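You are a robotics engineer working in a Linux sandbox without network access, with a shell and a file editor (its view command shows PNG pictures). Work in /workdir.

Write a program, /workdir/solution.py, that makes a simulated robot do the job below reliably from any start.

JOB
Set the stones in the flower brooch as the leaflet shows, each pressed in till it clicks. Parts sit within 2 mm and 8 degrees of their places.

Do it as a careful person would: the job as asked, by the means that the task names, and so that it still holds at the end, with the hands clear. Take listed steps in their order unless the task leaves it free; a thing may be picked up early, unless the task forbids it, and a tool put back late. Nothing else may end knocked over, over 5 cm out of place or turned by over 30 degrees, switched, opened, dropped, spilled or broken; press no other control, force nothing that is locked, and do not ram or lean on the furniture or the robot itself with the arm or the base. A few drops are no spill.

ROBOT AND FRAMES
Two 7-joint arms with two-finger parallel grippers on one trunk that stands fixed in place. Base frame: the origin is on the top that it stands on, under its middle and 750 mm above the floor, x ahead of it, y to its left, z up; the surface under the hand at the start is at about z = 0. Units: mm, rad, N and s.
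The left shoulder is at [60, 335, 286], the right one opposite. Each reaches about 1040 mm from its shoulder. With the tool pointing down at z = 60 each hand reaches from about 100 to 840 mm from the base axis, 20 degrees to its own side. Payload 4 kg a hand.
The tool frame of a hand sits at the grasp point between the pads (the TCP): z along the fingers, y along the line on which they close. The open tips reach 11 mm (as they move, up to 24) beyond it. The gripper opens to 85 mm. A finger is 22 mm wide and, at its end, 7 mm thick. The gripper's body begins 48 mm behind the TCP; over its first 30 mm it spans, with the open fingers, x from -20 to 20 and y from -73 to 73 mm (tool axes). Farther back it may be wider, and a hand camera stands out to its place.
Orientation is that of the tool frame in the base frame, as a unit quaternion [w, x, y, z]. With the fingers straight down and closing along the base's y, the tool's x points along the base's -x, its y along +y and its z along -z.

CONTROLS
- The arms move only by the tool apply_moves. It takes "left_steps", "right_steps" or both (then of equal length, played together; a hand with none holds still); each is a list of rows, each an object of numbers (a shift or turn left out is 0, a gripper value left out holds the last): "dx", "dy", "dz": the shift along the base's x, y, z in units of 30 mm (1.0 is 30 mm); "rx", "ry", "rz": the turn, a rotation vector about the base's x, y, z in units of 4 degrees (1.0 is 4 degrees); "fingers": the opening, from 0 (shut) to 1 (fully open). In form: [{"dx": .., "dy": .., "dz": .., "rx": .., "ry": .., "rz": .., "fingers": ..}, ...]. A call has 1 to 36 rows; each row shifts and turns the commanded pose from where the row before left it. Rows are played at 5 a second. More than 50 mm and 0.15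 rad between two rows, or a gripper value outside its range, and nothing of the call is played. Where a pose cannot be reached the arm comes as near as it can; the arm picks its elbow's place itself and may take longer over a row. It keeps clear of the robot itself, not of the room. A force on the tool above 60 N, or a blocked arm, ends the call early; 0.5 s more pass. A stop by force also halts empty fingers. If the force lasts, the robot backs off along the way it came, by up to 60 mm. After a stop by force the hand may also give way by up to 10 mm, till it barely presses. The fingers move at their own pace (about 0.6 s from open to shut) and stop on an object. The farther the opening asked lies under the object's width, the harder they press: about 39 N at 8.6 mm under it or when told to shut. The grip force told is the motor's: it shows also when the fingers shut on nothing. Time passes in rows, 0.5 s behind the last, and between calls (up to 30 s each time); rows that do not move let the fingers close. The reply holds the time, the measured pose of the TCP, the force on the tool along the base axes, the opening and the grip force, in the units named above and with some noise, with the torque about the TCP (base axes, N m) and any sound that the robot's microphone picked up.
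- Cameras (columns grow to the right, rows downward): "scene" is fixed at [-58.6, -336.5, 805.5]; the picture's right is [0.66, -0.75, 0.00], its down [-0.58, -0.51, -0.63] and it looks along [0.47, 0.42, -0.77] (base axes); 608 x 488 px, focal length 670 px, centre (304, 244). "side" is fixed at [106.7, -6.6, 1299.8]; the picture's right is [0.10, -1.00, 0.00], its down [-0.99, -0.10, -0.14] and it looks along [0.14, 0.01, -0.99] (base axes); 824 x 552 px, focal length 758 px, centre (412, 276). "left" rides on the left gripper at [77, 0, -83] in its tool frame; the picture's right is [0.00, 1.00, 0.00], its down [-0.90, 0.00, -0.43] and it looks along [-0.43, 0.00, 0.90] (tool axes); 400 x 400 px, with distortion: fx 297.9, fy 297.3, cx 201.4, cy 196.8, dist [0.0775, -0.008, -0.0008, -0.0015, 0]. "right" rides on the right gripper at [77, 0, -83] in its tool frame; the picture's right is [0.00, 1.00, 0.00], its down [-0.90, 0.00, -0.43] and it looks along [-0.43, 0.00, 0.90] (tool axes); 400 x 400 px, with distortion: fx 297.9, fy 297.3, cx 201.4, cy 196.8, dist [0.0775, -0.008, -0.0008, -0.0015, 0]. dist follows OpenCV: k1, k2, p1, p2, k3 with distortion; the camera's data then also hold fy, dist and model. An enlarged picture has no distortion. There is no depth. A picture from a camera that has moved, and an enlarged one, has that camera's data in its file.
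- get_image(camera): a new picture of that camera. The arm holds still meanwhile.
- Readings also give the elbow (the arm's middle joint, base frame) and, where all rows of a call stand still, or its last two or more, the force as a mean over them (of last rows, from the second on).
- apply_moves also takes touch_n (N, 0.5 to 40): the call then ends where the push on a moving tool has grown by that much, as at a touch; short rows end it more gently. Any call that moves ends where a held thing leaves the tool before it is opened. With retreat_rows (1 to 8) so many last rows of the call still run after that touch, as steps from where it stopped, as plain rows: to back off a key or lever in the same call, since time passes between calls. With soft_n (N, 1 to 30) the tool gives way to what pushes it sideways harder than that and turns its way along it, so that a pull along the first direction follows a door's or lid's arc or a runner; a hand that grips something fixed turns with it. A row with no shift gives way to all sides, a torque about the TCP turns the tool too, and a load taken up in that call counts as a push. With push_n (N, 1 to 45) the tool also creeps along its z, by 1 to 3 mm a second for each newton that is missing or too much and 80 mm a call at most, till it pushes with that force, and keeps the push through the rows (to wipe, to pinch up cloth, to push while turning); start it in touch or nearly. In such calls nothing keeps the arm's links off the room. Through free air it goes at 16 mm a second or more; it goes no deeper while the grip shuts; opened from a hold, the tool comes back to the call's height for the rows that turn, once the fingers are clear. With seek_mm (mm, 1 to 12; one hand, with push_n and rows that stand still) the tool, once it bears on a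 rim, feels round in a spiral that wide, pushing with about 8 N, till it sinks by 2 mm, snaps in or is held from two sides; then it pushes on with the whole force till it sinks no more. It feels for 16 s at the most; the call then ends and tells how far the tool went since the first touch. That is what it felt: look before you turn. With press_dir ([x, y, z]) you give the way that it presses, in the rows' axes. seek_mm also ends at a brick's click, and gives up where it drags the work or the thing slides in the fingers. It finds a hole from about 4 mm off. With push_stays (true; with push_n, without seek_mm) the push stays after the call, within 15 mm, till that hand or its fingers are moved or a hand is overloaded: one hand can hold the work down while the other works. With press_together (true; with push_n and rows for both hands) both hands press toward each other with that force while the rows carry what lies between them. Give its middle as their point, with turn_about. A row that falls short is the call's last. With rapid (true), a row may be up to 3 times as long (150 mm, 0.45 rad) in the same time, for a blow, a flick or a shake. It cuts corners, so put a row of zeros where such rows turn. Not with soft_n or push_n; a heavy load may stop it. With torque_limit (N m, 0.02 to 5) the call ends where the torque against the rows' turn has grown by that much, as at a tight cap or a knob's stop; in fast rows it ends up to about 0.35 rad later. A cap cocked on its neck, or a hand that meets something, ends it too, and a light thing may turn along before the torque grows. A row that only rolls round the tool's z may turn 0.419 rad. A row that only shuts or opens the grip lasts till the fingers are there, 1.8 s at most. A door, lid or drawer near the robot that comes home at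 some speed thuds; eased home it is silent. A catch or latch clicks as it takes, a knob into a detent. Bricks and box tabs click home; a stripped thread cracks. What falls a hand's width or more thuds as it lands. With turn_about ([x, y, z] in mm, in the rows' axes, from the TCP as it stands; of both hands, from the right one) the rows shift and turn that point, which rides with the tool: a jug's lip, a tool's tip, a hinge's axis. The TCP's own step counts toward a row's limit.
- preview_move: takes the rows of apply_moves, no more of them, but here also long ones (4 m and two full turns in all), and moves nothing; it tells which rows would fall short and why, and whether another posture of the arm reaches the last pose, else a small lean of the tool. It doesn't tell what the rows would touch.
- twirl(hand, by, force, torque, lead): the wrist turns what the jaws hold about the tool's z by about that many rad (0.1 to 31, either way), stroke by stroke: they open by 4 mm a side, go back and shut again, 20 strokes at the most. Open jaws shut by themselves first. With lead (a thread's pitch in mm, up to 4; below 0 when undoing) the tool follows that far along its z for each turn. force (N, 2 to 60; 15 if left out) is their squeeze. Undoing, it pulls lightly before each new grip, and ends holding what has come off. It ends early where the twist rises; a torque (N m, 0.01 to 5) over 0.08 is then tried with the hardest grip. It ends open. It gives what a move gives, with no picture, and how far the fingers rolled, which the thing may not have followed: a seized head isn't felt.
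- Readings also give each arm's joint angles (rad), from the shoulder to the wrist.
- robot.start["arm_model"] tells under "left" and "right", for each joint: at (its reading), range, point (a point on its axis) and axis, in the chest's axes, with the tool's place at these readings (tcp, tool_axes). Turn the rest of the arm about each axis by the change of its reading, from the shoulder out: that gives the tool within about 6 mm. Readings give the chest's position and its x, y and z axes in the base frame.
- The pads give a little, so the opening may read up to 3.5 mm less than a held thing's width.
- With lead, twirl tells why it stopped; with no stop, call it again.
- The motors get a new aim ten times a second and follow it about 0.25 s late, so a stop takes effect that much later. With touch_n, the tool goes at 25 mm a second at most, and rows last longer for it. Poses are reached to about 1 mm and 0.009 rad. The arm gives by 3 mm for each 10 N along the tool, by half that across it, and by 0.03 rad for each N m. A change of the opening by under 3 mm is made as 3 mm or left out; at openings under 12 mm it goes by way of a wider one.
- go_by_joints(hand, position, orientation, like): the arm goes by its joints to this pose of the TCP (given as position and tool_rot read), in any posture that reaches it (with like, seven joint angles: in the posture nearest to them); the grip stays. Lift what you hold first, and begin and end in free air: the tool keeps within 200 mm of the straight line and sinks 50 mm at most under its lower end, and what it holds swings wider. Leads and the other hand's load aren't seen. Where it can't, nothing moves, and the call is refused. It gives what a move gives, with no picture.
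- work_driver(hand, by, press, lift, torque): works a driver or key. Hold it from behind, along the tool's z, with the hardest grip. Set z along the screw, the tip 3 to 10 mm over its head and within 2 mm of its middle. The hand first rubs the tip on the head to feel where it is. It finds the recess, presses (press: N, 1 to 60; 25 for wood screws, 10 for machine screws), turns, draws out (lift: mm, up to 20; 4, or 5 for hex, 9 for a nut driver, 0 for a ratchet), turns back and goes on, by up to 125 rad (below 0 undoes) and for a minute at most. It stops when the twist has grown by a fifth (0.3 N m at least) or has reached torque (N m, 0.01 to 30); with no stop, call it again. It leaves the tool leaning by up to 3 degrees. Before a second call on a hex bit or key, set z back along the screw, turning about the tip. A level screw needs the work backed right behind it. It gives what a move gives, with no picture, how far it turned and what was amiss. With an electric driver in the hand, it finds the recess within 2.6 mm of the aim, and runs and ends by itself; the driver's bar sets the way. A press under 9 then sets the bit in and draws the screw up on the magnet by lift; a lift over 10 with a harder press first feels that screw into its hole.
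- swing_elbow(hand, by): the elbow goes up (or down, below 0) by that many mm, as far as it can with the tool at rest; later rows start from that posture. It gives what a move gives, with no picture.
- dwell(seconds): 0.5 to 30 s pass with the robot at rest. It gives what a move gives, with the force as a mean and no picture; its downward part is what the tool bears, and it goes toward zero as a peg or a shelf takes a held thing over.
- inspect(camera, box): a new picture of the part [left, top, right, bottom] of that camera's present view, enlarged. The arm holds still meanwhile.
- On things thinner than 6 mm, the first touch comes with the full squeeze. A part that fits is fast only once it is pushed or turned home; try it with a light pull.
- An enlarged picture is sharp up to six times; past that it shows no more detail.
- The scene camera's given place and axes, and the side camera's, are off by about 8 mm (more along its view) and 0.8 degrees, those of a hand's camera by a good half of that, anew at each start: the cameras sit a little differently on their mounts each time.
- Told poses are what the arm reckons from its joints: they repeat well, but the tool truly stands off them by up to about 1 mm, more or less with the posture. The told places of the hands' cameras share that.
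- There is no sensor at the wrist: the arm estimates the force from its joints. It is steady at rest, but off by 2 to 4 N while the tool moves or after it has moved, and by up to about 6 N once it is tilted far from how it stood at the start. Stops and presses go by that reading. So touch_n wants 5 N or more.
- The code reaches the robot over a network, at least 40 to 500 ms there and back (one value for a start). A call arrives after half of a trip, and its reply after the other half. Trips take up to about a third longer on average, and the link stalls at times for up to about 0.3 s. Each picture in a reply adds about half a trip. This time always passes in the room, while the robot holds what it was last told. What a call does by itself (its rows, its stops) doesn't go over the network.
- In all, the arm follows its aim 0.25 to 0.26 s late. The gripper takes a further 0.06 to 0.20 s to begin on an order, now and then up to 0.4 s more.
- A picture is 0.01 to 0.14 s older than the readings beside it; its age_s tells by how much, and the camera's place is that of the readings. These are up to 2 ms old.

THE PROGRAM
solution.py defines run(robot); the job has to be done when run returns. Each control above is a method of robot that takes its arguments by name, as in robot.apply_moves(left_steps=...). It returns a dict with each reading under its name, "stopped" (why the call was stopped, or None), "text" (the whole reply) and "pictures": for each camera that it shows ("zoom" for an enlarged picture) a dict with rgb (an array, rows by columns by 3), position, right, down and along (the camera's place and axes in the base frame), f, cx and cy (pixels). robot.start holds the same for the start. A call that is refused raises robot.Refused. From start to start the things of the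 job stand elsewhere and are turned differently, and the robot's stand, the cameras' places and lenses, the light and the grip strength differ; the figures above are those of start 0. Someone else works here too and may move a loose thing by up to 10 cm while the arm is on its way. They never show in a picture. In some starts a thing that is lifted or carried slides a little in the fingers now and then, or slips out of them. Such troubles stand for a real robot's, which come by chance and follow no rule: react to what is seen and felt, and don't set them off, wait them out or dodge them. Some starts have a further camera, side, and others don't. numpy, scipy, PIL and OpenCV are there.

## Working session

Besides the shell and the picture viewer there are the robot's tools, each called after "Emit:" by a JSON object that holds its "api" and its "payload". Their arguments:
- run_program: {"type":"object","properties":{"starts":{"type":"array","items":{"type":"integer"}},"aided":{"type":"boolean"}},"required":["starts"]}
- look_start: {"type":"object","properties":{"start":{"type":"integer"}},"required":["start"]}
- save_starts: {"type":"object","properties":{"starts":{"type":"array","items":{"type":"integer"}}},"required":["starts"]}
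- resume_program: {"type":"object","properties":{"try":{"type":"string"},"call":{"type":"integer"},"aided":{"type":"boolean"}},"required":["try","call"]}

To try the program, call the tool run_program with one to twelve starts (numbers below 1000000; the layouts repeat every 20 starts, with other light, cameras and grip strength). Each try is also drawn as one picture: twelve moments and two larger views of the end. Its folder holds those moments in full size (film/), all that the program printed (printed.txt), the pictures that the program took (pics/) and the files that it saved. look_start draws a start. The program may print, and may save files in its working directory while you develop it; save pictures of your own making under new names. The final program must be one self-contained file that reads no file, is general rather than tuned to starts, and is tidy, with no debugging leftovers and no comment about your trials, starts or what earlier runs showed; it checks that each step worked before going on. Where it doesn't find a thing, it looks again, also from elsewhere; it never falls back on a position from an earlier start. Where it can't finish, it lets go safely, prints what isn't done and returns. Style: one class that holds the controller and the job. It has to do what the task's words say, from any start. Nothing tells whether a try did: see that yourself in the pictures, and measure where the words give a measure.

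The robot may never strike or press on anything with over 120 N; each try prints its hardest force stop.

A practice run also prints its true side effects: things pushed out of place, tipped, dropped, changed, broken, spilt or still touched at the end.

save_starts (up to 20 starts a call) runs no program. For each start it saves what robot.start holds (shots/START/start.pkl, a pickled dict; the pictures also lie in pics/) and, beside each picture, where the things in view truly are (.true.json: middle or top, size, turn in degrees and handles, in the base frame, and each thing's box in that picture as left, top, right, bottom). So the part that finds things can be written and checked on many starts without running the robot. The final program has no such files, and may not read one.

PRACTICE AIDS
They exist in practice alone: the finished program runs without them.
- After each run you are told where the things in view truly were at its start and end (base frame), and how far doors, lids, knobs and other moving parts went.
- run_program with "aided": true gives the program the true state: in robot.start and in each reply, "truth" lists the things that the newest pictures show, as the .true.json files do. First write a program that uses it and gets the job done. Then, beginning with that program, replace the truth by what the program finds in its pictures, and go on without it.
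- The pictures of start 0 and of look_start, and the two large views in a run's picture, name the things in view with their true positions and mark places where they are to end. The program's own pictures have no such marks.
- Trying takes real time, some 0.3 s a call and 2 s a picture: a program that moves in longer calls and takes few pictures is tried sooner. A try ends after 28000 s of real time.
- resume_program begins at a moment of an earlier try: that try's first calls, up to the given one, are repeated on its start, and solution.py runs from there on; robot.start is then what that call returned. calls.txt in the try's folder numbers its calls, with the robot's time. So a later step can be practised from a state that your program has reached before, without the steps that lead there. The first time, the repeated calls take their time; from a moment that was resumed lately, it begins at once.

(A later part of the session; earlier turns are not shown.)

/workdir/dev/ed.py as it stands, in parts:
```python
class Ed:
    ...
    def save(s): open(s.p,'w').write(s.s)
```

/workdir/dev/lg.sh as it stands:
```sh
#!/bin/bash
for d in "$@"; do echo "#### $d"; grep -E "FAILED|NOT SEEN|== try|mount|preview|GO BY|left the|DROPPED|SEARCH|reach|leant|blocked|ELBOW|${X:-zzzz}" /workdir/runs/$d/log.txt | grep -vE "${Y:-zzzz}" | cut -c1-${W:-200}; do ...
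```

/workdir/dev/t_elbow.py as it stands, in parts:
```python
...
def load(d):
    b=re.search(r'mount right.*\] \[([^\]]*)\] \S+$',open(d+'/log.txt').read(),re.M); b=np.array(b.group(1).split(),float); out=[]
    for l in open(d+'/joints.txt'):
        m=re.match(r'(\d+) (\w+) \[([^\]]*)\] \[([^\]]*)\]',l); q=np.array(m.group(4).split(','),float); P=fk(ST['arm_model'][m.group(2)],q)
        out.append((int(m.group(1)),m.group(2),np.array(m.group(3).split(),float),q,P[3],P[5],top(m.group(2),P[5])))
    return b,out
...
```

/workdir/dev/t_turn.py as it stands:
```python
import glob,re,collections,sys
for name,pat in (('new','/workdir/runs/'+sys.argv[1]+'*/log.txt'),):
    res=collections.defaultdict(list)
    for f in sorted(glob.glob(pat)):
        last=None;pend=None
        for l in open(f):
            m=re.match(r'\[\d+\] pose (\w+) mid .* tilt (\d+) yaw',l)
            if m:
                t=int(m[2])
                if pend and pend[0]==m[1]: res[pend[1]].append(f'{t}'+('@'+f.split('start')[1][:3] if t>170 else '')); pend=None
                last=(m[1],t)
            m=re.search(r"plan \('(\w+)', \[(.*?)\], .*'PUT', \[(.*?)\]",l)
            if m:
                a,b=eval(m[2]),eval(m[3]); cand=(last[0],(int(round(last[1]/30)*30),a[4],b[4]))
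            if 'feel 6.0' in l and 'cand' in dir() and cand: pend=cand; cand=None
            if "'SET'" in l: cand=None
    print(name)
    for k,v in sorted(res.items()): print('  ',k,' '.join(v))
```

Emit:
{"api": "run_program", "payload": {"starts": [442,462,482,449,469,475], "aided": true}}

```text
start 442: the program ran to its end; ended at 644 s after 368 calls; force stops 0; side effects: none; picture: runs/039_start442/film.png
truly, at the start (base frame, mm): petal stone middle [458.0, 117.0, 6.0], turned 106.0 degrees; petal stone middle [198.0, 84.0, 18.0], turned 103.0 degrees; petal stone middle [395.0, -125.0, 18.0], turned -165.0 degrees; petal stone middle [391.0, 88.0, 18.0], turned 131.0 degrees; petal stone middle [318.0, 121.0, 18.0], turned -20.0 degrees; petal stone middle [392.0, 247.0, 6.0], turned -112.0 degrees; centre stone middle [302.0, 82.0, 18.0], turned 123.0 degrees; leaf stone middle [212.0, -209.0, 18.0], turned -54.0 degrees; brooch leaflet middle [576.0, -7.0, 133.0], turned -90.0 degrees; bead hank middle [593.0, 405.0, 17.0], turned 4.0 degrees; brooch frame middle [286.0, -50.0, 33.0], turned -90.0 degrees; brooch work board middle [300.0, -50.0, 17.0], turned -90.0 degrees; sample bead tub middle [590.0, 450.0, 23.0], turned -86.0 degrees; bead hank middle [587.0, 495.0, 17.0], turned 4.0 degrees
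truly, at the end (base frame, mm): petal stone middle [305.0, -80.0, 37.0], turned 180.0 degrees; petal stone middle [330.0, -66.0, 37.0], turned 89.0 degrees; petal stone middle [331.0, -37.0, 37.0], turned 179.0 degrees; petal stone middle [306.0, -22.0, 37.0], turned 149.0 degrees; petal stone middle [280.0, -36.0, 37.0], turned 31.0 degrees; petal stone middle [280.0, -65.0, 37.0], turned -120.0 degrees; centre stone middle [305.0, -51.0, 40.0], turned 119.0 degrees; leaf stone middle [247.0, -71.0, 37.0], turned -91.0 degrees; bead hank middle [593.0, 405.0, 17.0], turned 4.0 degrees; sample bead tub middle [590.0, 450.0, 23.0], turned -86.0 degrees; bead hank middle [587.0, 495.0, 17.0], turned 4.0 degrees
filled 8 tries [0, 0, 0, 1, 0, 1, 0, 0] least elbow gap, mast [86, 127]

start 462: the program ran to its end; ended at 686 s after 422 calls; force stops 0; side effects: none; picture: runs/039_start462/film.png
truly, at the start (base frame, mm): petal stone middle [458.0, 117.0, 6.0], turned 106.0 degrees; petal stone middle [198.0, 84.0, 18.0], turned 103.0 degrees; petal stone middle [395.0, -125.0, 18.0], turned -165.0 degrees; petal stone middle [391.0, 88.0, 18.0], turned 131.0 degrees; petal stone middle [318.0, 121.0, 18.0], turned -20.0 degrees; petal stone middle [392.0, 247.0, 6.0], turned -112.0 degrees; centre stone middle [302.0, 82.0, 18.0], turned 123.0 degrees; leaf stone middle [212.0, -209.0, 18.0], turned -54.0 degrees; brooch leaflet middle [576.0, -7.0, 133.0], turned -90.0 degrees; brooch frame middle [286.0, -50.0, 33.0], turned -90.0 degrees; brooch work board middle [300.0, -50.0, 17.0], turned -90.0 degrees; bead hank middle [593.0, 405.0, 17.0], turned 4.0 degrees; sample bead tub middle [590.0, 450.0, 23.0], turned -86.0 degrees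; bead hank middle [587.0, 495.0, 17.0], turned 4.0 degrees
truly, at the end (base frame, mm): petal stone middle [306.0, -78.0, 37.0], turned -179.0 degrees; petal stone middle [306.0, -20.0, 37.0], turned 120.0 degrees; petal stone middle [331.0, -35.0, 37.0], turned -179.0 degrees; petal stone middle [281.0, -64.0, 37.0], turned 120.0 degrees; petal stone middle [281.0, -35.0, 37.0], turned 30.0 degrees; petal stone middle [331.0, -64.0, 37.0], turned -119.0 degrees; centre stone middle [306.0, -49.0, 40.0], turned 121.0 degrees; leaf stone middle [248.0, -71.0, 37.0], turned -90.0 degrees; bead hank middle [593.0, 405.0, 17.0], turned 4.0 degrees; sample bead tub middle [590.0, 450.0, 23.0], turned -86.0 degrees; bead hank middle [587.0, 495.0, 17.0], turned 4.0 degrees
Mishap: stopped in row 6 (right hand): the held thing left the tool; the commanded pose is now the measured one
Mishap: stopped in row 5 (left hand): the held thing left the tool; the commanded pose is now the measured one
filled 8 tries [0, 0, 2, 0, 1, 0, 0, 3] least elbow gap, mast [41, 130]

start 482: the program ran to its end; ended at 610 s after 375 calls; force stops 0; side effects: none; picture: runs/039_start482/film.png
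truly, at the start (base frame, mm): petal stone middle [458.0, 116.0, 6.0], turned 106.0 degrees; petal stone middle [198.0, 84.0, 18.0], turned 103.0 degrees; petal stone middle [395.0, -125.0, 18.0], turned -165.0 degrees; petal stone middle [391.0, 88.0, 18.0], turned 131.0 degrees; petal stone middle [318.0, 121.0, 18.0], turned -20.0 degrees; petal stone middle [392.0, 247.0, 6.0], turned -112.0 degrees; centre stone middle [302.0, 82.0, 18.0], turned 123.0 degrees; leaf stone middle [212.0, -209.0, 18.0], turned -54.0 degrees; brooch frame middle [286.0, -50.0, 33.0], turned -90.0 degrees; brooch leaflet middle [576.0, -8.0, 133.0], turned -90.0 degrees; brooch work board middle [300.0, -50.0, 17.0], turned -90.0 degrees; bead hank middle [593.0, 405.0, 17.0], turned 4.0 degrees; sample bead tub middle [590.0, 450.0, 23.0], turned -86.0 degrees; bead hank middle [587.0, 495.0, 17.0], turned 4.0 degrees
truly, at the end (base frame, mm): petal stone middle [307.0, -80.0, 37.0], turned 149.0 degrees; petal stone middle [308.0, -22.0, 37.0], turned 90.0 degrees; petal stone middle [333.0, -37.0, 37.0], turned 179.0 degrees; petal stone middle [282.0, -65.0, 37.0], turned 149.0 degrees; petal stone middle [283.0, -36.0, 37.0], turned 30.0 degrees; petal stone middle [333.0, -66.0, 37.0], turned -90.0 degrees; centre stone middle [308.0, -51.0, 40.0], turned 121.0 degrees; leaf stone middle [249.0, -71.0, 37.0], turned -91.0 degrees; bead hank middle [593.0, 405.0, 17.0], turned 4.0 degrees; sample bead tub middle [590.0, 450.0, 23.0], turned -86.0 degrees; bead hank middle [587.0, 495.0, 17.0], turned 4.0 degrees
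filled 8 tries [0, 0, 2, 0, 0, 0, 0, 0] least elbow gap, mast [74, 125]

start 449: the program ran to its end; ended at 731 s after 383 calls; force stops 0; side effects: none; picture: runs/039_start449/film.png
truly, at the start (base frame, mm): petal stone middle [453.0, 105.0, 6.0], turned -105.0 degrees; petal stone middle [272.0, -24.0, 18.0], turned -26.0 degrees; petal stone middle [344.0, -172.0, 18.0], turned 178.0 degrees; petal stone middle [457.0, 140.0, 7.0], turned 37.0 degrees; petal stone middle [397.0, -10.0, 18.0], turned 36.0 degrees; petal stone middle [302.0, 283.0, 18.0], turned 2.0 degrees; centre stone middle [291.0, 166.0, 18.0], turned 12.0 degrees; leaf stone middle [213.0, -96.0, 18.0], turned -47.0 degrees; brooch leaflet middle [561.0, -34.0, 133.0], turned -90.0 degrees; brooch frame middle [286.0, 50.0, 33.0], turned -90.0 degrees; brooch work board middle [300.0, 50.0, 17.0], turned -90.0 degrees; bead hank middle [593.0, 505.0, 17.0], turned 4.0 degrees; sample bead tub middle [590.0, 550.0, 23.0], turned -86.0 degrees; spare tape roll middle [600.0, -470.0, 24.0], turned 90.0 degrees
truly, at the end (base frame, mm): petal stone middle [283.0, 65.0, 37.0], turned -90.0 degrees; petal stone middle [308.0, 80.0, 37.0], turned 149.0 degrees; petal stone middle [308.0, 22.0, 37.0], turned 179.0 degrees; petal stone middle [283.0, 36.0, 37.0], turned 120.0 degrees; petal stone middle [333.0, 65.0, 37.0], turned 30.0 degrees; petal stone middle [333.0, 36.0, 37.0], turned 1.0 degrees; centre stone middle [308.0, 51.0, 40.0], turned 0.0 degrees; leaf stone middle [250.0, 30.0, 37.0], turned -90.0 degrees; spare tape roll middle [600.0, -470.0, 24.0], turned 90.0 degrees; bead hank middle [593.0, 505.0, 17.0], turned 4.0 degrees; pink t-shirt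 middle [275.0, -488.0, 26.0], its own corners (two of the hem, then the upper outer ends) [[220.0, -511.0, 6.0], [245.0, -464.0, 2.0], [284.0, -522.0, 1.0], [273.0, -342.0, 7.0]], the middle of its top edge [314.0, -450.0, 2.0], 20% lying open
filled 8 tries [0, 0, 0, 0, 0, 0, 0, 0] least elbow gap, mast [127, 128]

start 469: the program ran to its end; ended at 661 s after 400 calls; force stops 0; side effects: none; picture: runs/039_start469/film.png
truly, at the start (base frame, mm): petal stone middle [453.0, 105.0, 6.0], turned -105.0 degrees; petal stone middle [272.0, -24.0, 18.0], turned -26.0 degrees; petal stone middle [344.0, -172.0, 18.0], turned 178.0 degrees; petal stone middle [457.0, 140.0, 7.0], turned 37.0 degrees; petal stone middle [397.0, -10.0, 18.0], turned 36.0 degrees; petal stone middle [302.0, 283.0, 18.0], turned 2.0 degrees; centre stone middle [291.0, 166.0, 18.0], turned 12.0 degrees; leaf stone middle [213.0, -96.0, 18.0], turned -47.0 degrees; brooch leaflet middle [561.0, -34.0, 133.0], turned -90.0 degrees; brooch frame middle [286.0, 50.0, 33.0], turned -90.0 degrees; brooch work board middle [300.0, 50.0, 17.0], turned -90.0 degrees
truly, at the end (base frame, mm): petal stone middle [331.0, 66.0, 37.0], turned -149.0 degrees; petal stone middle [305.0, 80.0, 37.0], turned 150.0 degrees; petal stone middle [306.0, 22.0, 37.0], turned -179.0 degrees; petal stone middle [281.0, 37.0, 37.0], turned 120.0 degrees; petal stone middle [281.0, 66.0, 37.0], turned 31.0 degrees; petal stone middle [331.0, 37.0, 37.0], turned 0.0 degrees; centre stone middle [306.0, 51.0, 40.0], turned 1.0 degrees; leaf stone middle [248.0, 30.0, 37.0], turned -89.0 degrees; spare tape roll middle [600.0, -470.0, 24.0], turned 90.0 degrees; bead hank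 middle [593.0, 505.0, 17.0], turned 4.0 degrees; pink t-shirt middle [275.0, -488.0, 26.0], its own corners (two of the hem, then the upper outer ends) [[220.0, -511.0, 6.0], [245.0, -464.0, 2.0], [284.0, -522.0, 1.0], [273.0, -342.0, 7.0]], the middle of its top edge [314.0, -450.0, 2.0], 20% lying open
filled 8 tries [1, 0, 0, 0, 0, 0, 0, 0] least elbow gap, mast [78, 114]

start 475: the program ran to its end; ended at 646 s after 357 calls; force stops 0; side effects: none; picture: runs/039_start475/film.png
truly, at the start (base frame, mm): petal stone middle [323.0, 174.0, 18.0], turned -21.0 degrees; petal stone middle [261.0, 134.0, 18.0], turned -82.0 degrees; petal stone middle [394.0, -219.0, 18.0], turned -78.0 degrees; petal stone middle [290.0, -172.0, 18.0], turned -37.0 degrees; petal stone middle [392.0, -29.0, 18.0], turned 28.0 degrees; petal stone middle [407.0, 227.0, 6.0], turned 42.0 degrees; centre stone middle [280.0, 27.0, 18.0], turned 106.0 degrees; leaf stone middle [204.0, -196.0, 18.0], turned 86.0 degrees; brooch leaflet middle [552.0, -99.0, 133.0], turned -89.0 degrees; brooch frame middle [286.0, -50.0, 33.0], turned -90.0 degrees; brooch work board middle [300.0, -50.0, 17.0], turned -90.0 degrees; bead hank middle [593.0, 405.0, 17.0], turned 4.0 degrees
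truly, at the end (base frame, mm): petal stone middle [308.0, -78.0, 37.0], turned 1.0 degrees; petal stone middle [283.0, -64.0, 37.0], turned -89.0 degrees; petal stone middle [282.0, -35.0, 37.0], turned -90.0 degrees; petal stone middle [307.0, -20.0, 37.0], turned -18.0 degrees; petal stone middle [333.0, -34.0, 37.0], turned 31.0 degrees; petal stone middle [333.0, -63.0, 37.0], turned -89.0 degrees; centre stone middle [308.0, -49.0, 40.0], turned 91.0 degrees; leaf stone middle [250.0, -71.0, 37.0], turned 90.0 degrees; bead hank middle [593.0, 405.0, 17.0], turned 4.0 degrees; sample bead tub middle [590.0, 450.0, 23.0], turned -86.0 degrees; bead hank middle [587.0, 495.0, 17.0], turned 4.0 degrees; brooch leaflet middle [552.0, -99.0, 133.0], turned -89.0 degrees
filled 8 tries [0, 0, 0, 0, 0, 0, 0, 0] least elbow gap, mast [116, 129]
```

```bash
cd /workdir/dev; python t_turn.py 039; Y='mount|True filled|GO BY|swing_elbow|ELBOW|== try . \w+ True' W=170 ./lg.sh 039_start462 039_start482 039_start442 | sed 's/np.float64//g; s/array//g'
```

```text
new
   (90, -20.0, 52.0) 0 0 0 0 0 0 0
   (90, -10.0, 52.0) 0
   (180, -45.0, 38.0) 90
   (180, -45.0, 45.0) 90 90
   (180, -45.0, 52.0) 90 90
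   (180, -38.0, 52.0) 90
   (180, -30.0, 52.0) 90
   (180, 52.0, -38.0) 90
#### 039_start462
[183]      apply_moves ['stopped in row 6 (right hand): the held thing left the tool; the commanded pose is now the measured one']
[183] MOVE FAILED right [ 306.2 -110.9   58.   -89.7    0. ] at [ 324.4 -174.9   48.9  -89.1   -0.3] [0.344, 0.447, -0.244, 2.274, 0.258, 0.445, 0.787]
[183] TRAVEL FAILED right [ 306.2 -110.9   58.   -89.7    0. ] from [ 324.4 -174.9   48.9  -89.1   -0.3]
[183]   INSERT FAILED 10.8
[185] == try 2 pink False  t=298
[189] EXAMINE FAILED pink [ 324. -175.   19.] -1.0
[189] == try 2 pink False  t=302
[252] EXAMINE FAILED purple [390.  89.  19.] 0.0
[252] == try 4 purple False  t=392
[363]      apply_moves ['stopped in row 5 (left hand): the held thing left the tool; the commanded pose is now the measured one']
[363] MOVE FAILED left [286.   -2.7  58.   90.9   0. ] at [ 239.4 -151.5   49.3  119.7    0.2] [1.11, 0.749, -0.166, 1.58, 0.152, 0.824, -0.283]
[363] TRAVEL FAILED left [286.   -2.7  58.   90.9   0. ] from [ 239.4 -151.5   49.3  119.7    0.2]
[363]   INSERT FAILED 10.4
[365] == try 7 green False  t=578
[369] EXAMINE FAILED green [ 239. -151.   19.] -1.0
[369] == try 7 green False  t=582
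[403]   INSERT FAILED 10.4
[405] MOVE FAILED left [249.4 -70.9  84.3  90.4   0.4] at [248.1 -69.2  80.2  90.5   0.1] [1.025, 0.572, -0.141, 1.813, 0.099, 0.764, 0.347]
[405] == try 7 green False  t=649
#### 039_start482
[140]   pick FAILED 27.7 0.0
[140] == try 2 pink False  t=217
[144] EXAMINE FAILED pink [458. 116.   6.] 0.25
[144] == try 2 pink False  t=222
#### 039_start442
[210]   pick FAILED 27.5 0.0
[210] == try 3 purple False  t=365
[278] EXAMINE FAILED purple [199.  83.  19.] 0.25
[278] == try 5 purple False  t=482
```

```bash
cd /workdir/dev; sed -n '/^\[39[0-9]\]/,$p' ../runs/039_start462/log.txt | sed 's/np.float64//g; s/array//g' | cut -c1-200 | head -30; cp core.py core_v26.py; cp core.py ../solution.py; md5sum ../solution.py; sed -n 14,27p core.py
```

```text
[390] pose green mid [ 219.  -196.5   18.7] tilt 0 yaw 117 low 12.4 merit 98/0.85 | truth [[219.0, -198.0, 18.0], -63.0, 0] 10.4s
[391]   plan ('left', [219.0, -196.5, 16.4, 116.5, 0.0], 25.6, 'SET', [248.5, -69.1, 37.0, 90.9, 0.0], 0.0) 0.1s
[394]    pre shift [-0.15  0.06  0.16] green mid [ 218.8 -196.5   18.6] tilt 0 yaw 116 low 12.2 merit 105/0.85 | truth [[219.0, -198.0, 18.0], -63.0, 0]
[395]      feel 8.0 left 0.0 off [0.42 0.08 0.16] z 16.6 [-1.3, 1.2, -0.4]
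[397]   pick [-0.12 -0.02  4.46] 15.5 21.4
[399]    frame True [1.13 1.2  0.  ] [ 0.03 -0.05  0.82] 120
[400]    grip shift [0.04 0.02 0.06] green mid [285.5  -2.2  60. ] tilt 0 yaw 91 low 53.7 merit 86/0.72 | truth [[285.0, -3.0, 60.0], -89.0, 0]
[402]      feel 8.0 left 0.0 off [-0.09  0.23  0.55] z 42.8 [-1.6, 0.6, -0.4]
[403]      feel 6.0 left 12.7 off [ 1.05 -1.37 12.55] z 44.3 [0.4, 1.6, 11.1]
[403]   INSERT FAILED 10.4
[405] MOVE FAILED left [249.4 -70.9  84.3  90.4   0.4] at [248.1 -69.2  80.2  90.5   0.1] [1.025, 0.572, -0.141, 1.813, 0.099, 0.764, 0.347]
[405] == try 7 green False  t=649
[412] pose green mid [248.  -69.8  39.1] tilt 0 yaw 90 low 32.8 merit 79/0.67 | truth [[248.0, -71.0, 39.0], -89.0, 0] 10.9s
[415]      feel 8.0 left 0.0 off [ 0.06  0.18 -1.09] z 46.5 [-1.4, 0.6, -0.6]
[416]      feel 24.0 left 21.6 off [ 0.77 -1.09 21.6 ] z 44.7 [-1.6, 1.0, 1.2]
[418]      apply_moves ['heard: snap']
[418]      feel 34.0 left 20.6 off [-0.08 -1.08 20.6 ] z 43.7 [-1.9, 1.6, 1.4]
[420] == try 7 green True filled t=682
2f50642e93e127738d765d7136431ea9  ../solution.py

UP = np.array([0.0, 0.0, 1.0])

# The robot.
SIDE = {"left": 1, "right": -1}
SHOULDER = np.array([60.0, 335.0, 286.0])
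UPPER_ARM, FOREARM, WRIST_TO_TIPS, TCP_TO_TIPS, ARM_RADIUS = 421.0, 314.0, 333.5, 24.0, 55.0
MAST_MARGIN = 40.0
CAMERA = np.array([77.0, 0.0, -107.0])
CAMERA_AXES = Rotation.from_euler("YZ", [-25.6, 90], degrees=True).as_matrix()
PARK, PARK_JOINTS = np.array([470.0, 380.0, 390.0, 40.0, 0.0]), [-0.1, 0.25, 0.0, 1.25, 0.0, 1.65, 2.55]
BYWAY = np.array([360.0, 300.0])
FULL_OPENING, STAND_OFF = 85.0, 38.0
ROW_KEYS, MOST_ROWS = ("dx", "dy", "dz", "rx", "ry", "rz"), 36
```

Emit:
{"api": "run_program", "payload": {"starts": [500,501,502,503,504,505,506,507,508,509], "aided": false}}

```text
start 500: the program ran to its end; ended at 611 s after 353 calls; force stops 0; side effects: none; picture: runs/040_start500/film.png
truly, at the start (base frame, mm): petal stone middle [411.0, 174.0, 18.0], turned -179.0 degrees; petal stone middle [229.0, 121.0, 18.0], turned 142.0 degrees; petal stone middle [439.0, -156.0, 6.0], turned -138.0 degrees; petal stone middle [311.0, 155.0, 18.0], turned 45.0 degrees; petal stone middle [376.0, 58.0, 18.0], turned 108.0 degrees; petal stone middle [221.0, 181.0, 18.0], turned -54.0 degrees; centre stone middle [403.0, 3.0, 18.0], turned 171.0 degrees; leaf stone middle [124.0, -10.0, 6.0], turned 106.0 degrees; brooch leaflet middle [578.0, -57.0, 133.0], turned -91.0 degrees; brooch frame middle [286.0, -50.0, 33.0], turned -90.0 degrees; brooch work board middle [300.0, -50.0, 17.0], turned -90.0 degrees; bead hank middle [593.0, 405.0, 17.0], turned 4.0 degrees; spare tape roll middle [600.0, -570.0, 24.0], turned 90.0 degrees
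truly, at the end (base frame, mm): petal stone middle [306.0, -80.0, 37.0], turned -180.0 degrees; petal stone middle [307.0, -22.0, 37.0], turned 150.0 degrees; petal stone middle [282.0, -37.0, 37.0], turned -151.0 degrees; petal stone middle [331.0, -66.0, 37.0], turned 29.0 degrees; petal stone middle [332.0, -37.0, 37.0], turned 120.0 degrees; petal stone middle [281.0, -66.0, 37.0], turned -61.0 degrees; centre stone middle [307.0, -51.0, 40.0], turned 179.0 degrees; leaf stone middle [248.0, -72.0, 37.0], turned 89.0 degrees; bead hank middle [593.0, 405.0, 17.0], turned 4.0 degrees; sample bead tub middle [590.0, 450.0, 23.0], turned -86.0 degrees; bead hank middle [587.0, 495.0, 17.0], turned 4.0 degrees

start 501: the program ran to its end; ended at 548 s after 348 calls; force stops 0; side effects: none; picture: runs/040_start501/film.png
truly, at the start (base frame, mm): petal stone middle [409.0, 207.0, 18.0], turned 76.0 degrees; petal stone middle [268.0, 124.0, 18.0], turned -70.0 degrees; petal stone middle [324.0, -170.0, 18.0], turned -21.0 degrees; petal stone middle [409.0, 21.0, 18.0], turned 137.0 degrees; petal stone middle [445.0, 30.0, 6.0], turned -92.0 degrees; petal stone middle [270.0, 324.0, 6.0], turned -43.0 degrees; centre stone middle [356.0, 132.0, 18.0], turned -75.0 degrees; leaf stone middle [241.0, -108.0, 18.0], turned 94.0 degrees; brooch leaflet middle [577.0, 17.0, 133.0], turned -89.0 degrees; brooch frame middle [286.0, 50.0, 33.0], turned -90.0 degrees; brooch work board middle [300.0, 50.0, 17.0], turned -90.0 degrees; bead hank middle [593.0, 505.0, 17.0], turned 4.0 degrees; sample bead tub middle [590.0, 550.0, 23.0], turned -86.0 degrees; bead hank middle [587.0, 595.0, 17.0], turned 4.0 degrees
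truly, at the end (base frame, mm): petal stone middle [282.0, 64.0, 37.0], turned 90.0 degrees; petal stone middle [307.0, 78.0, 37.0], turned -61.0 degrees; petal stone middle [307.0, 20.0, 37.0], turned -31.0 degrees; petal stone middle [282.0, 35.0, 37.0], turned 120.0 degrees; petal stone middle [332.0, 63.0, 37.0], turned -60.0 degrees; petal stone middle [332.0, 34.0, 37.0], turned -73.0 degrees; centre stone middle [307.0, 49.0, 40.0], turned -91.0 degrees; leaf stone middle [249.0, 29.0, 37.0], turned 89.0 degrees; spare tape roll middle [600.0, -470.0, 24.0], turned 90.0 degrees; bead hank middle [593.0, 505.0, 17.0], turned 4.0 degrees; pink t-shirt middle [275.0, -488.0, 26.0], its own corners (two of the hem, then the upper outer ends) [[220.0, -511.0, 6.0], [246.0, -464.0, 2.0], [284.0, -521.0, 1.0], [274.0, -342.0, 7.0]], the middle of its top edge [315.0, -450.0, 2.0], 20% lying open

start 502: the program ran to its end; ended at 627 s after 361 calls; force stops 0; side effects: none; picture: runs/040_start502/film.png
truly, at the start (base frame, mm): petal stone middle [458.0, 117.0, 6.0], turned 106.0 degrees; petal stone middle [198.0, 84.0, 18.0], turned 103.0 degrees; petal stone middle [395.0, -125.0, 18.0], turned -165.0 degrees; petal stone middle [391.0, 88.0, 18.0], turned 131.0 degrees; petal stone middle [318.0, 121.0, 18.0], turned -20.0 degrees; petal stone middle [392.0, 247.0, 6.0], turned -112.0 degrees; centre stone middle [302.0, 82.0, 18.0], turned 123.0 degrees; leaf stone middle [212.0, -209.0, 18.0], turned -54.0 degrees; brooch frame middle [286.0, -50.0, 33.0], turned -90.0 degrees; brooch leaflet middle [576.0, -7.0, 133.0], turned -90.0 degrees; brooch work board middle [300.0, -50.0, 17.0], turned -90.0 degrees; bead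 hank middle [593.0, 405.0, 17.0], turned 4.0 degrees
truly, at the end (base frame, mm): petal stone middle [281.0, -36.0, 37.0], turned -150.0 degrees; petal stone middle [306.0, -22.0, 37.0], turned 119.0 degrees; petal stone middle [306.0, -80.0, 37.0], turned 119.0 degrees; petal stone middle [281.0, -65.0, 37.0], turned 131.0 degrees; petal stone middle [331.0, -37.0, 37.0], turned -31.0 degrees; petal stone middle [331.0, -66.0, 37.0], turned -90.0 degrees; centre stone middle [306.0, -51.0, 40.0], turned 121.0 degrees; leaf stone middle [248.0, -71.0, 37.0], turned -91.0 degrees; bead hank middle [593.0, 405.0, 17.0], turned 4.0 degrees; sample bead tub middle [590.0, 450.0, 23.0], turned -86.0 degrees; bead hank middle [587.0, 495.0, 17.0], turned 4.0 degrees

start 503: the program crashed; ended at 286 s after 179 calls; force stops 4, the hardest at 81 N; side effects: brooch leaflet is still touched; picture: runs/040_start503/film.png
truly, at the start (base frame, mm): petal stone middle [373.0, 126.0, 18.0], turned 82.0 degrees; petal stone middle [275.0, -289.0, 6.0], turned -102.0 degrees; petal stone middle [337.0, -172.0, 18.0], turned 71.0 degrees; petal stone middle [327.0, -75.0, 18.0], turned 6.0 degrees; petal stone middle [279.0, -127.0, 18.0], turned 142.0 degrees; petal stone middle [318.0, 249.0, 18.0], turned -38.0 degrees; centre stone middle [266.0, 145.0, 18.0], turned 124.0 degrees; leaf stone middle [-9.0, -130.0, 6.0], turned 83.0 degrees; brooch leaflet middle [511.0, 64.0, 133.0], turned -94.0 degrees; brooch frame middle [236.0, 0.0, 33.0], turned -90.0 degrees; brooch work board middle [250.0, 0.0, 17.0], turned -90.0 degrees
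truly, at the end (base frame, mm): petal stone middle [230.0, 14.0, 37.0], turned 90.0 degrees; petal stone middle [275.0, -289.0, 6.0], turned -102.0 degrees; petal stone middle [241.0, -173.0, 18.0], turned 74.0 degrees; petal stone middle [327.0, -75.0, 18.0], turned 6.0 degrees; petal stone middle [280.0, 14.0, 37.0], turned 150.0 degrees; petal stone middle [318.0, 249.0, 18.0], turned -38.0 degrees; centre stone middle [266.0, 145.0, 18.0], turned 124.0 degrees; leaf stone middle [-9.0, -130.0, 6.0], turned 83.0 degrees; brooch leaflet middle [572.0, 102.0, 144.0], turned -90.0 degrees; brooch frame middle [236.0, 0.0, 33.0], turned -90.0 degrees; brooch work board middle [250.0, 0.0, 17.0], turned -90.0 degrees; bead hank middle [543.0, 455.0, 17.0], turned 4.0 degrees; sample bead tub middle [540.0, 500.0, 23.0], turned -86.0 degrees; bead hank middle [537.0, 545.0, 17.0], turned 4.0 degrees
Mishap: stopped in row 7 (right hand): the arm was blocked; the commanded pose is now the measured one
Not done: row 1 steps farther than a row can; nothing moved. Still to be set: pink, purple, purple, purple, amber, green.
Traceback (most recent call last):
  File "solution.py", line 1312, in run
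    BroochSetter(robot).run()
    ~~~~~~~~~~~~~~~~~~~~~~~^^
  File "solution.py", line 1308, in run
    self.park(hand)
    ~~~~~~~~~^^^^^^
  File "solution.py", line 447, in park
    if not (path and self.move(hand, path)):
                     ~~~~~~~~~^^^^^^^^^^^^
  File "solution.py", line 388, in move
    done = self.play(hand, self.rows(hand, waypoints, step, 7.5, rest=0 if options else 1), **options)
  File "solution.py", line 373, in play
    self.take_reply(self.robot.apply_moves(**{hand + "_steps": rows[:count]}, **options))
                    ~~~~~~~~~~~~~~~~~~~~~~^^^^^^^^^^^^^^^^^^^^^^^^^^^^^^^^^^^^^^^^^^^^^^
Refused: row 1 steps farther than a row can; nothing moved

start 504: the program ran to its end; ended at 575 s after 370 calls; force stops 0; side effects: none; picture: runs/040_start504/film.png
truly, at the start (base frame, mm): petal stone middle [272.0, -121.0, 18.0], turned 97.0 degrees; petal stone middle [144.0, 201.0, 18.0], turned 155.0 degrees; petal stone middle [236.0, 134.0, 18.0], turned -17.0 degrees; petal stone middle [289.0, -26.0, 18.0], turned -91.0 degrees; petal stone middle [324.0, 249.0, 18.0], turned 92.0 degrees; petal stone middle [286.0, 349.0, 6.0], turned 51.0 degrees; centre stone middle [299.0, 127.0, 18.0], turned 75.0 degrees; leaf stone middle [15.0, -104.0, 6.0], turned 164.0 degrees; brooch leaflet middle [515.0, 148.0, 133.0], turned -86.0 degrees; brooch frame middle [236.0, 50.0, 33.0], turned -90.0 degrees; bead hank middle [543.0, 505.0, 17.0], turned 4.0 degrees; brooch work board middle [250.0, 50.0, 17.0], turned -90.0 degrees; sample bead tub middle [540.0, 550.0, 23.0], turned -86.0 degrees; bead hank middle [537.0, 595.0, 17.0], turned 4.0 degrees
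truly, at the end (base frame, mm): petal stone middle [256.0, 23.0, 37.0], turned 91.0 degrees; petal stone middle [231.0, 37.0, 37.0], turned 150.0 degrees; petal stone middle [280.0, 67.0, 37.0], turned -58.0 degrees; petal stone middle [255.0, 81.0, 37.0], turned -90.0 degrees; petal stone middle [230.0, 66.0, 37.0], turned 91.0 degrees; petal stone middle [281.0, 38.0, 37.0], turned 61.0 degrees; centre stone middle [256.0, 52.0, 40.0], turned 62.0 degrees; leaf stone middle [198.0, 30.0, 37.0], turned 91.0 degrees; brooch leaflet middle [515.0, 148.0, 133.0], turned -86.0 degrees; spare tape roll middle [550.0, -470.0, 24.0], turned 90.0 degrees; bead hank middle [543.0, 505.0, 17.0], turned 4.0 degrees; sample bead tub middle [540.0, 550.0, 23.0], turned -86.0 degrees

start 505: the program ran to its end; ended at 466 s after 306 calls; force stops 0; side effects: none; picture: runs/040_start505/film.png
truly, at the start (base frame, mm): petal stone middle [410.0, 38.0, 18.0], turned -43.0 degrees; petal stone middle [248.0, 147.0, 18.0], turned -99.0 degrees; petal stone middle [372.0, -16.0, 18.0], turned -84.0 degrees; petal stone middle [421.0, 166.0, 18.0], turned -130.0 degrees; petal stone middle [308.0, -61.0, 18.0], turned 12.0 degrees; petal stone middle [263.0, -145.0, 18.0], turned -107.0 degrees; centre stone middle [333.0, 248.0, 18.0], turned -29.0 degrees; leaf stone middle [216.0, -23.0, 18.0], turned 97.0 degrees; brooch leaflet middle [564.0, 28.0, 133.0], turned -91.0 degrees; brooch frame middle [286.0, 50.0, 33.0], turned -90.0 degrees; brooch work board middle [300.0, 50.0, 17.0], turned -90.0 degrees; bead hank middle [593.0, 505.0, 17.0], turned 4.0 degrees
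truly, at the end (base frame, mm): petal stone middle [307.0, 22.0, 37.0], turned -60.0 degrees; petal stone middle [306.0, 80.0, 37.0], turned -109.0 degrees; petal stone middle [332.0, 66.0, 37.0], turned -29.0 degrees; petal stone middle [282.0, 36.0, 37.0], turned -150.0 degrees; petal stone middle [282.0, 65.0, 37.0], turned 1.0 degrees; petal stone middle [332.0, 37.0, 37.0], turned -90.0 degrees; centre stone middle [307.0, 51.0, 40.0], turned -29.0 degrees; leaf stone middle [249.0, 29.0, 37.0], turned 90.0 degrees; spare tape roll middle [600.0, -470.0, 24.0], turned 90.0 degrees; bead hank middle [593.0, 505.0, 17.0], turned 4.0 degrees; pink t-shirt middle [275.0, -488.0, 26.0], its own corners (two of the hem, then the upper outer ends) [[220.0, -511.0, 6.0], [246.0, -464.0, 2.0], [284.0, -521.0, 1.0], [274.0, -342.0, 7.0]], the middle of its top edge [315.0, -450.0, 2.0], 20% lying open

start 506: the program ran to its end; ended at 476 s after 309 calls; force stops 0; side effects: none; picture: runs/040_start506/film.png
truly, at the start (base frame, mm): petal stone middle [304.0, 150.0, 18.0], turned 99.0 degrees; petal stone middle [181.0, -159.0, 18.0], turned -90.0 degrees; petal stone middle [443.0, -16.0, 6.0], turned 173.0 degrees; petal stone middle [326.0, -20.0, 18.0], turned 87.0 degrees; petal stone middle [320.0, -154.0, 18.0], turned -17.0 degrees; petal stone middle [334.0, 289.0, 18.0], turned 68.0 degrees; centre stone middle [411.0, 273.0, 18.0], turned -108.0 degrees; leaf stone middle [246.0, -98.0, 18.0], turned 125.0 degrees; bead hank middle [593.0, 505.0, 17.0], turned 4.0 degrees; sample bead tub middle [590.0, 550.0, 23.0], turned -86.0 degrees; bead hank middle [587.0, 595.0, 17.0], turned 4.0 degrees; brooch leaflet middle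 [565.0, 50.0, 133.0], turned -90.0 degrees; brooch frame middle [286.0, 50.0, 33.0], turned -90.0 degrees; brooch work board middle [300.0, 50.0, 17.0], turned -90.0 degrees
truly, at the end (base frame, mm): petal stone middle [333.0, 65.0, 37.0], turned 90.0 degrees; petal stone middle [283.0, 36.0, 37.0], turned -90.0 degrees; petal stone middle [283.0, 65.0, 37.0], turned -60.0 degrees; petal stone middle [308.0, 79.0, 37.0], turned -90.0 degrees; petal stone middle [308.0, 21.0, 37.0], turned -30.0 degrees; petal stone middle [333.0, 36.0, 37.0], turned 60.0 degrees; centre stone middle [308.0, 50.0, 40.0], turned -120.0 degrees; leaf stone middle [250.0, 29.0, 37.0], turned 90.0 degrees; spare tape roll middle [600.0, -470.0, 24.0], turned 90.0 degrees; bead hank middle [593.0, 505.0, 17.0], turned 4.0 degrees; pink t-shirt middle [275.0, -488.0, 26.0], its own corners (two of the hem, then the upper outer ends) [[220.0, -511.0, 6.0], [246.0, -464.0, 2.0], [284.0, -521.0, 1.0], [274.0, -342.0, 7.0]], the middle of its top edge [315.0, -450.0, 2.0], 20% lying open

start 507: the program ran to its end; ended at 474 s after 319 calls; force stops 0; side effects: none; picture: runs/040_start507/film.png
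truly, at the start (base frame, mm): petal stone middle [344.0, -103.0, 18.0], turned 22.0 degrees; petal stone middle [148.0, 137.0, 18.0], turned -59.0 degrees; petal stone middle [301.0, -215.0, 18.0], turned -77.0 degrees; petal stone middle [349.0, -40.0, 18.0], turned -153.0 degrees; petal stone middle [360.0, -261.0, 18.0], turned 95.0 degrees; petal stone middle [286.0, 197.0, 18.0], turned -103.0 degrees; centre stone middle [338.0, 164.0, 18.0], turned 78.0 degrees; leaf stone middle [141.0, -246.0, 18.0], turned 8.0 degrees; brooch leaflet middle [520.0, -73.0, 133.0], turned -91.0 degrees; brooch frame middle [236.0, -50.0, 33.0], turned -90.0 degrees; brooch work board middle [250.0, -50.0, 17.0], turned -90.0 degrees
truly, at the end (base frame, mm): petal stone middle [230.0, -35.0, 37.0], turned 31.0 degrees; petal stone middle [231.0, -64.0, 37.0], turned -59.0 degrees; petal stone middle [280.0, -34.0, 37.0], turned -89.0 degrees; petal stone middle [255.0, -20.0, 37.0], turned -173.0 degrees; petal stone middle [256.0, -78.0, 37.0], turned 91.0 degrees; petal stone middle [281.0, -63.0, 37.0], turned -119.0 degrees; centre stone middle [255.0, -49.0, 40.0], turned 91.0 degrees; leaf stone middle [198.0, -71.0, 37.0], turned -90.0 degrees; bead hank middle [543.0, 405.0, 17.0], turned 4.0 degrees; sample bead tub middle [540.0, 450.0, 23.0], turned -86.0 degrees; bead hank middle [537.0, 495.0, 17.0], turned 4.0 degrees; spare tape roll middle [550.0, -570.0, 24.0], turned 90.0 degrees

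start 508: the program ran to its end; ended at 551 s after 331 calls; force stops 0; side effects: none; picture: runs/040_start508/film.png
truly, at the start (base frame, mm): petal stone middle [386.0, 122.0, 18.0], turned 46.0 degrees; petal stone middle [240.0, -32.0, 18.0], turned 53.0 degrees; petal stone middle [392.0, -197.0, 18.0], turned 133.0 degrees; petal stone middle [385.0, 40.0, 18.0], turned 36.0 degrees; petal stone middle [323.0, -202.0, 18.0], turned -117.0 degrees; petal stone middle [216.0, 122.0, 18.0], turned 27.0 degrees; centre stone middle [422.0, 82.0, 18.0], turned -19.0 degrees; leaf stone middle [108.0, -84.0, 6.0], turned 14.0 degrees; brooch leaflet middle [558.0, -163.0, 133.0], turned -87.0 degrees; brooch frame middle [286.0, -100.0, 33.0], turned -90.0 degrees; bead hank middle [593.0, 355.0, 17.0], turned 4.0 degrees; brooch work board middle [300.0, -100.0, 17.0], turned -90.0 degrees; sample bead tub middle [590.0, 400.0, 23.0], turned -86.0 degrees
truly, at the end (base frame, mm): petal stone middle [305.0, -131.0, 37.0], turned 59.0 degrees; petal stone middle [307.0, -73.0, 37.0], turned 60.0 degrees; petal stone middle [281.0, -87.0, 37.0], turned 149.0 degrees; petal stone middle [280.0, -116.0, 37.0], turned 30.0 degrees; petal stone middle [331.0, -88.0, 37.0], turned -137.0 degrees; petal stone middle [331.0, -117.0, 37.0], turned 6.0 degrees; centre stone middle [306.0, -102.0, 40.0], turned -1.0 degrees; leaf stone middle [247.0, -122.0, 37.0], turned 88.0 degrees; brooch leaflet middle [558.0, -163.0, 133.0], turned -87.0 degrees; bead hank middle [593.0, 355.0, 17.0], turned 4.0 degrees; bead hank middle [587.0, 445.0, 17.0], turned 4.0 degrees; sample bead tub middle [590.0, 400.0, 23.0], turned -86.0 degrees

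start 509: the program ran to its end; ended at 633 s after 386 calls; force stops 0; side effects: none; picture: runs/040_start509/film.png
truly, at the start (base frame, mm): petal stone middle [453.0, 105.0, 6.0], turned -105.0 degrees; petal stone middle [272.0, -24.0, 18.0], turned -26.0 degrees; petal stone middle [344.0, -172.0, 18.0], turned 178.0 degrees; petal stone middle [457.0, 140.0, 7.0], turned 37.0 degrees; petal stone middle [397.0, -10.0, 18.0], turned 36.0 degrees; petal stone middle [302.0, 283.0, 18.0], turned 2.0 degrees; centre stone middle [291.0, 166.0, 18.0], turned 12.0 degrees; leaf stone middle [213.0, -96.0, 18.0], turned -47.0 degrees; brooch leaflet middle [561.0, -34.0, 133.0], turned -90.0 degrees; bead hank middle [593.0, 505.0, 17.0], turned 4.0 degrees; brooch frame middle [286.0, 50.0, 33.0], turned -90.0 degrees; sample bead tub middle [590.0, 550.0, 23.0], turned -86.0 degrees; brooch work board middle [300.0, 50.0, 17.0], turned -90.0 degrees; bead hank middle [587.0, 595.0, 17.0], turned 4.0 degrees
truly, at the end (base frame, mm): petal stone middle [282.0, 65.0, 37.0], turned -119.0 degrees; petal stone middle [307.0, 80.0, 37.0], turned 151.0 degrees; petal stone middle [308.0, 22.0, 37.0], turned -180.0 degrees; petal stone middle [283.0, 36.0, 37.0], turned 120.0 degrees; petal stone middle [333.0, 66.0, 37.0], turned 31.0 degrees; petal stone middle [333.0, 37.0, 37.0], turned -1.0 degrees; centre stone middle [308.0, 51.0, 40.0], turned 0.0 degrees; leaf stone middle [250.0, 29.0, 37.0], turned -90.0 degrees; spare tape roll middle [600.0, -470.0, 24.0], turned 90.0 degrees; bead hank middle [593.0, 505.0, 17.0], turned 4.0 degrees; pink t-shirt middle [275.0, -488.0, 26.0], its own corners (two of the hem, then the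 upper outer ends) [[220.0, -511.0, 6.0], [246.0, -464.0, 2.0], [284.0, -521.0, 1.0], [274.0, -342.0, 7.0]], the middle of its top edge [315.0, -450.0, 2.0], 20% lying open
```

View /workdir/runs/040_start503/film.png

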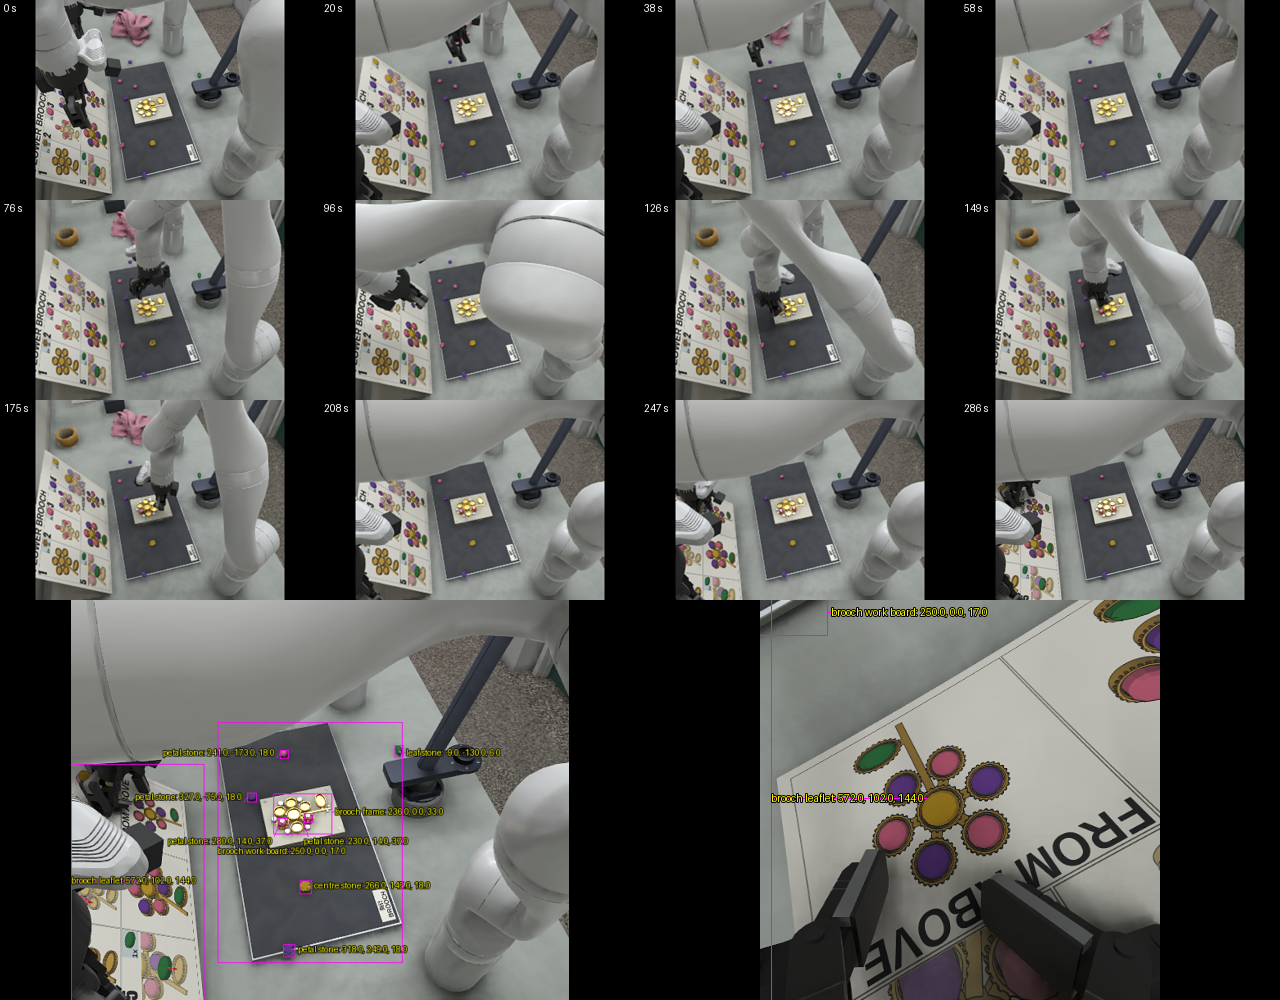

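```bash
cd /workdir; sed -n '120,185p' runs/040_start503/calls.txt | awk '{printf "%s:%s:%s ", $1,$2,substr($4,1,3)}'; echo; python - <<'E'
import json,glob,os
for f in sorted(glob.glob('runs/040_start503/pics/*_zoom.json')):
    n=int(os.path.basename(f)[:3])
    if n>115:
        j=json.load(open(f)); print(n,[round(x) for x in j['position']],[round(x,2) for x in j['along']],round(j['f']),end='; ')
E
```

```text
120:196.3:app 121:197.8:app 122:198.1:pre 123:202.7:app 124:203.2:pre 125:206.4:app 126:208.2:app 127:208.4:ins 128:209.0:ins 129:211.1:app 130:211.4:ins 131:214.2:pre 132:216.4:app 133:216.7:pre 134:220.4:app 135:222.0:app 136:223.2:app 137:223.9:pre 138:224.4:pre 139:228.0:app 140:228.3:ins 141:229.0:pre 142:230.8:app 143:231.1:ins 144:231.8:pre 145:234.4:app 146:234.7:pre 147:238.2:app 148:239.8:app 149:241.0:app 150:242.3:pre 151:246.2:app 152:246.8:pre 153:248.9:app 154:249.2:pre 155:253.0:app 156:253.9:pre 157:257.4:app 158:257.7:ins 159:258.4:pre 160:260.9:app 161:261.2:ins 162:261.9:pre 163:264.7:app 164:265.0:pre 165:268.4:app 166:269.1:pre 167:269.7:pre 168:273.1:app 169:273.5:ins 170:273.9:pre 171:277.3:app 172:278.2:pre 173:282.1:app 174:282.7:pre 175:284.8:app 176:285.1:pre 177:285.8:pre 
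118 [373, 125, 200] [-0.0, 0.43, -0.9] 307; 119 [373, 125, 200] [-0.0, 0.43, -0.9] 1567; 121 [372, 12, 180] [-0.0, 0.43, -0.9] 1780; 126 [434, 78, 162] [-0.34, 0.26, -0.9] 1547; 133 [269, -9, 166] [-0.37, 0.21, -0.9] 419; 134 [269, -9, 166] [-0.37, 0.21, -0.9] 1341; 141 [297, -25, 184] [-0.37, 0.22, -0.9] 1567; 155 [334, -177, 195] [0.11, -0.42, -0.9] 307; 156 [334, -177, 195] [0.11, -0.42, -0.9] 1565; 158 [306, -68, 176] [0.11, -0.42, -0.9] 1782; 169 [454, -82, 183] [-0.22, -0.37, -0.9] 307; 172 [478, -27, 183] [-0.31, -0.3, -0.9] 307; 189 [501, -136, 184] [0.36, -0.21, -0.91] 307; 193 [339, -178, 196] [0.3, -0.3, -0.91] 307; 201 [476, -67, 184] [0.29, -0.31, -0.91] 307; 
```

```bash
cd /workdir; python - <<'E'
from PIL import Image,ImageDraw
import glob,os
fs=[f for f in sorted(glob.glob('runs/040_start503/pics/*_zoom.png'))]
print([os.path.basename(f)[:3] for f in fs])
sel=[f for f in fs if int(os.path.basename(f)[:3])>=155]
im=Image.new('RGB',(300*4,300*2))
for i,f in enumerate(sel[:8]):
    t=Image.open(f).convert('RGB').resize((300,300)); ImageDraw.Draw(t).text((4,4),os.path.basename(f),fill=(255,255,0)); im.paste(t,(300*(i%4),300*(i//4)))
im.save('dev/v.png')
E
```

```text
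['009', '013', '016', '020', '023', '027', '031', '034', '039', '041', '046', '050', '054', '057', '061', '064', '068', '072', '076', '078', '083', '084', '086', '091', '097', '098', '106', '118', '119', '121', '126', '133', '134', '141', '155', '156', '158', '169', '172', '189', '193', '201']
```

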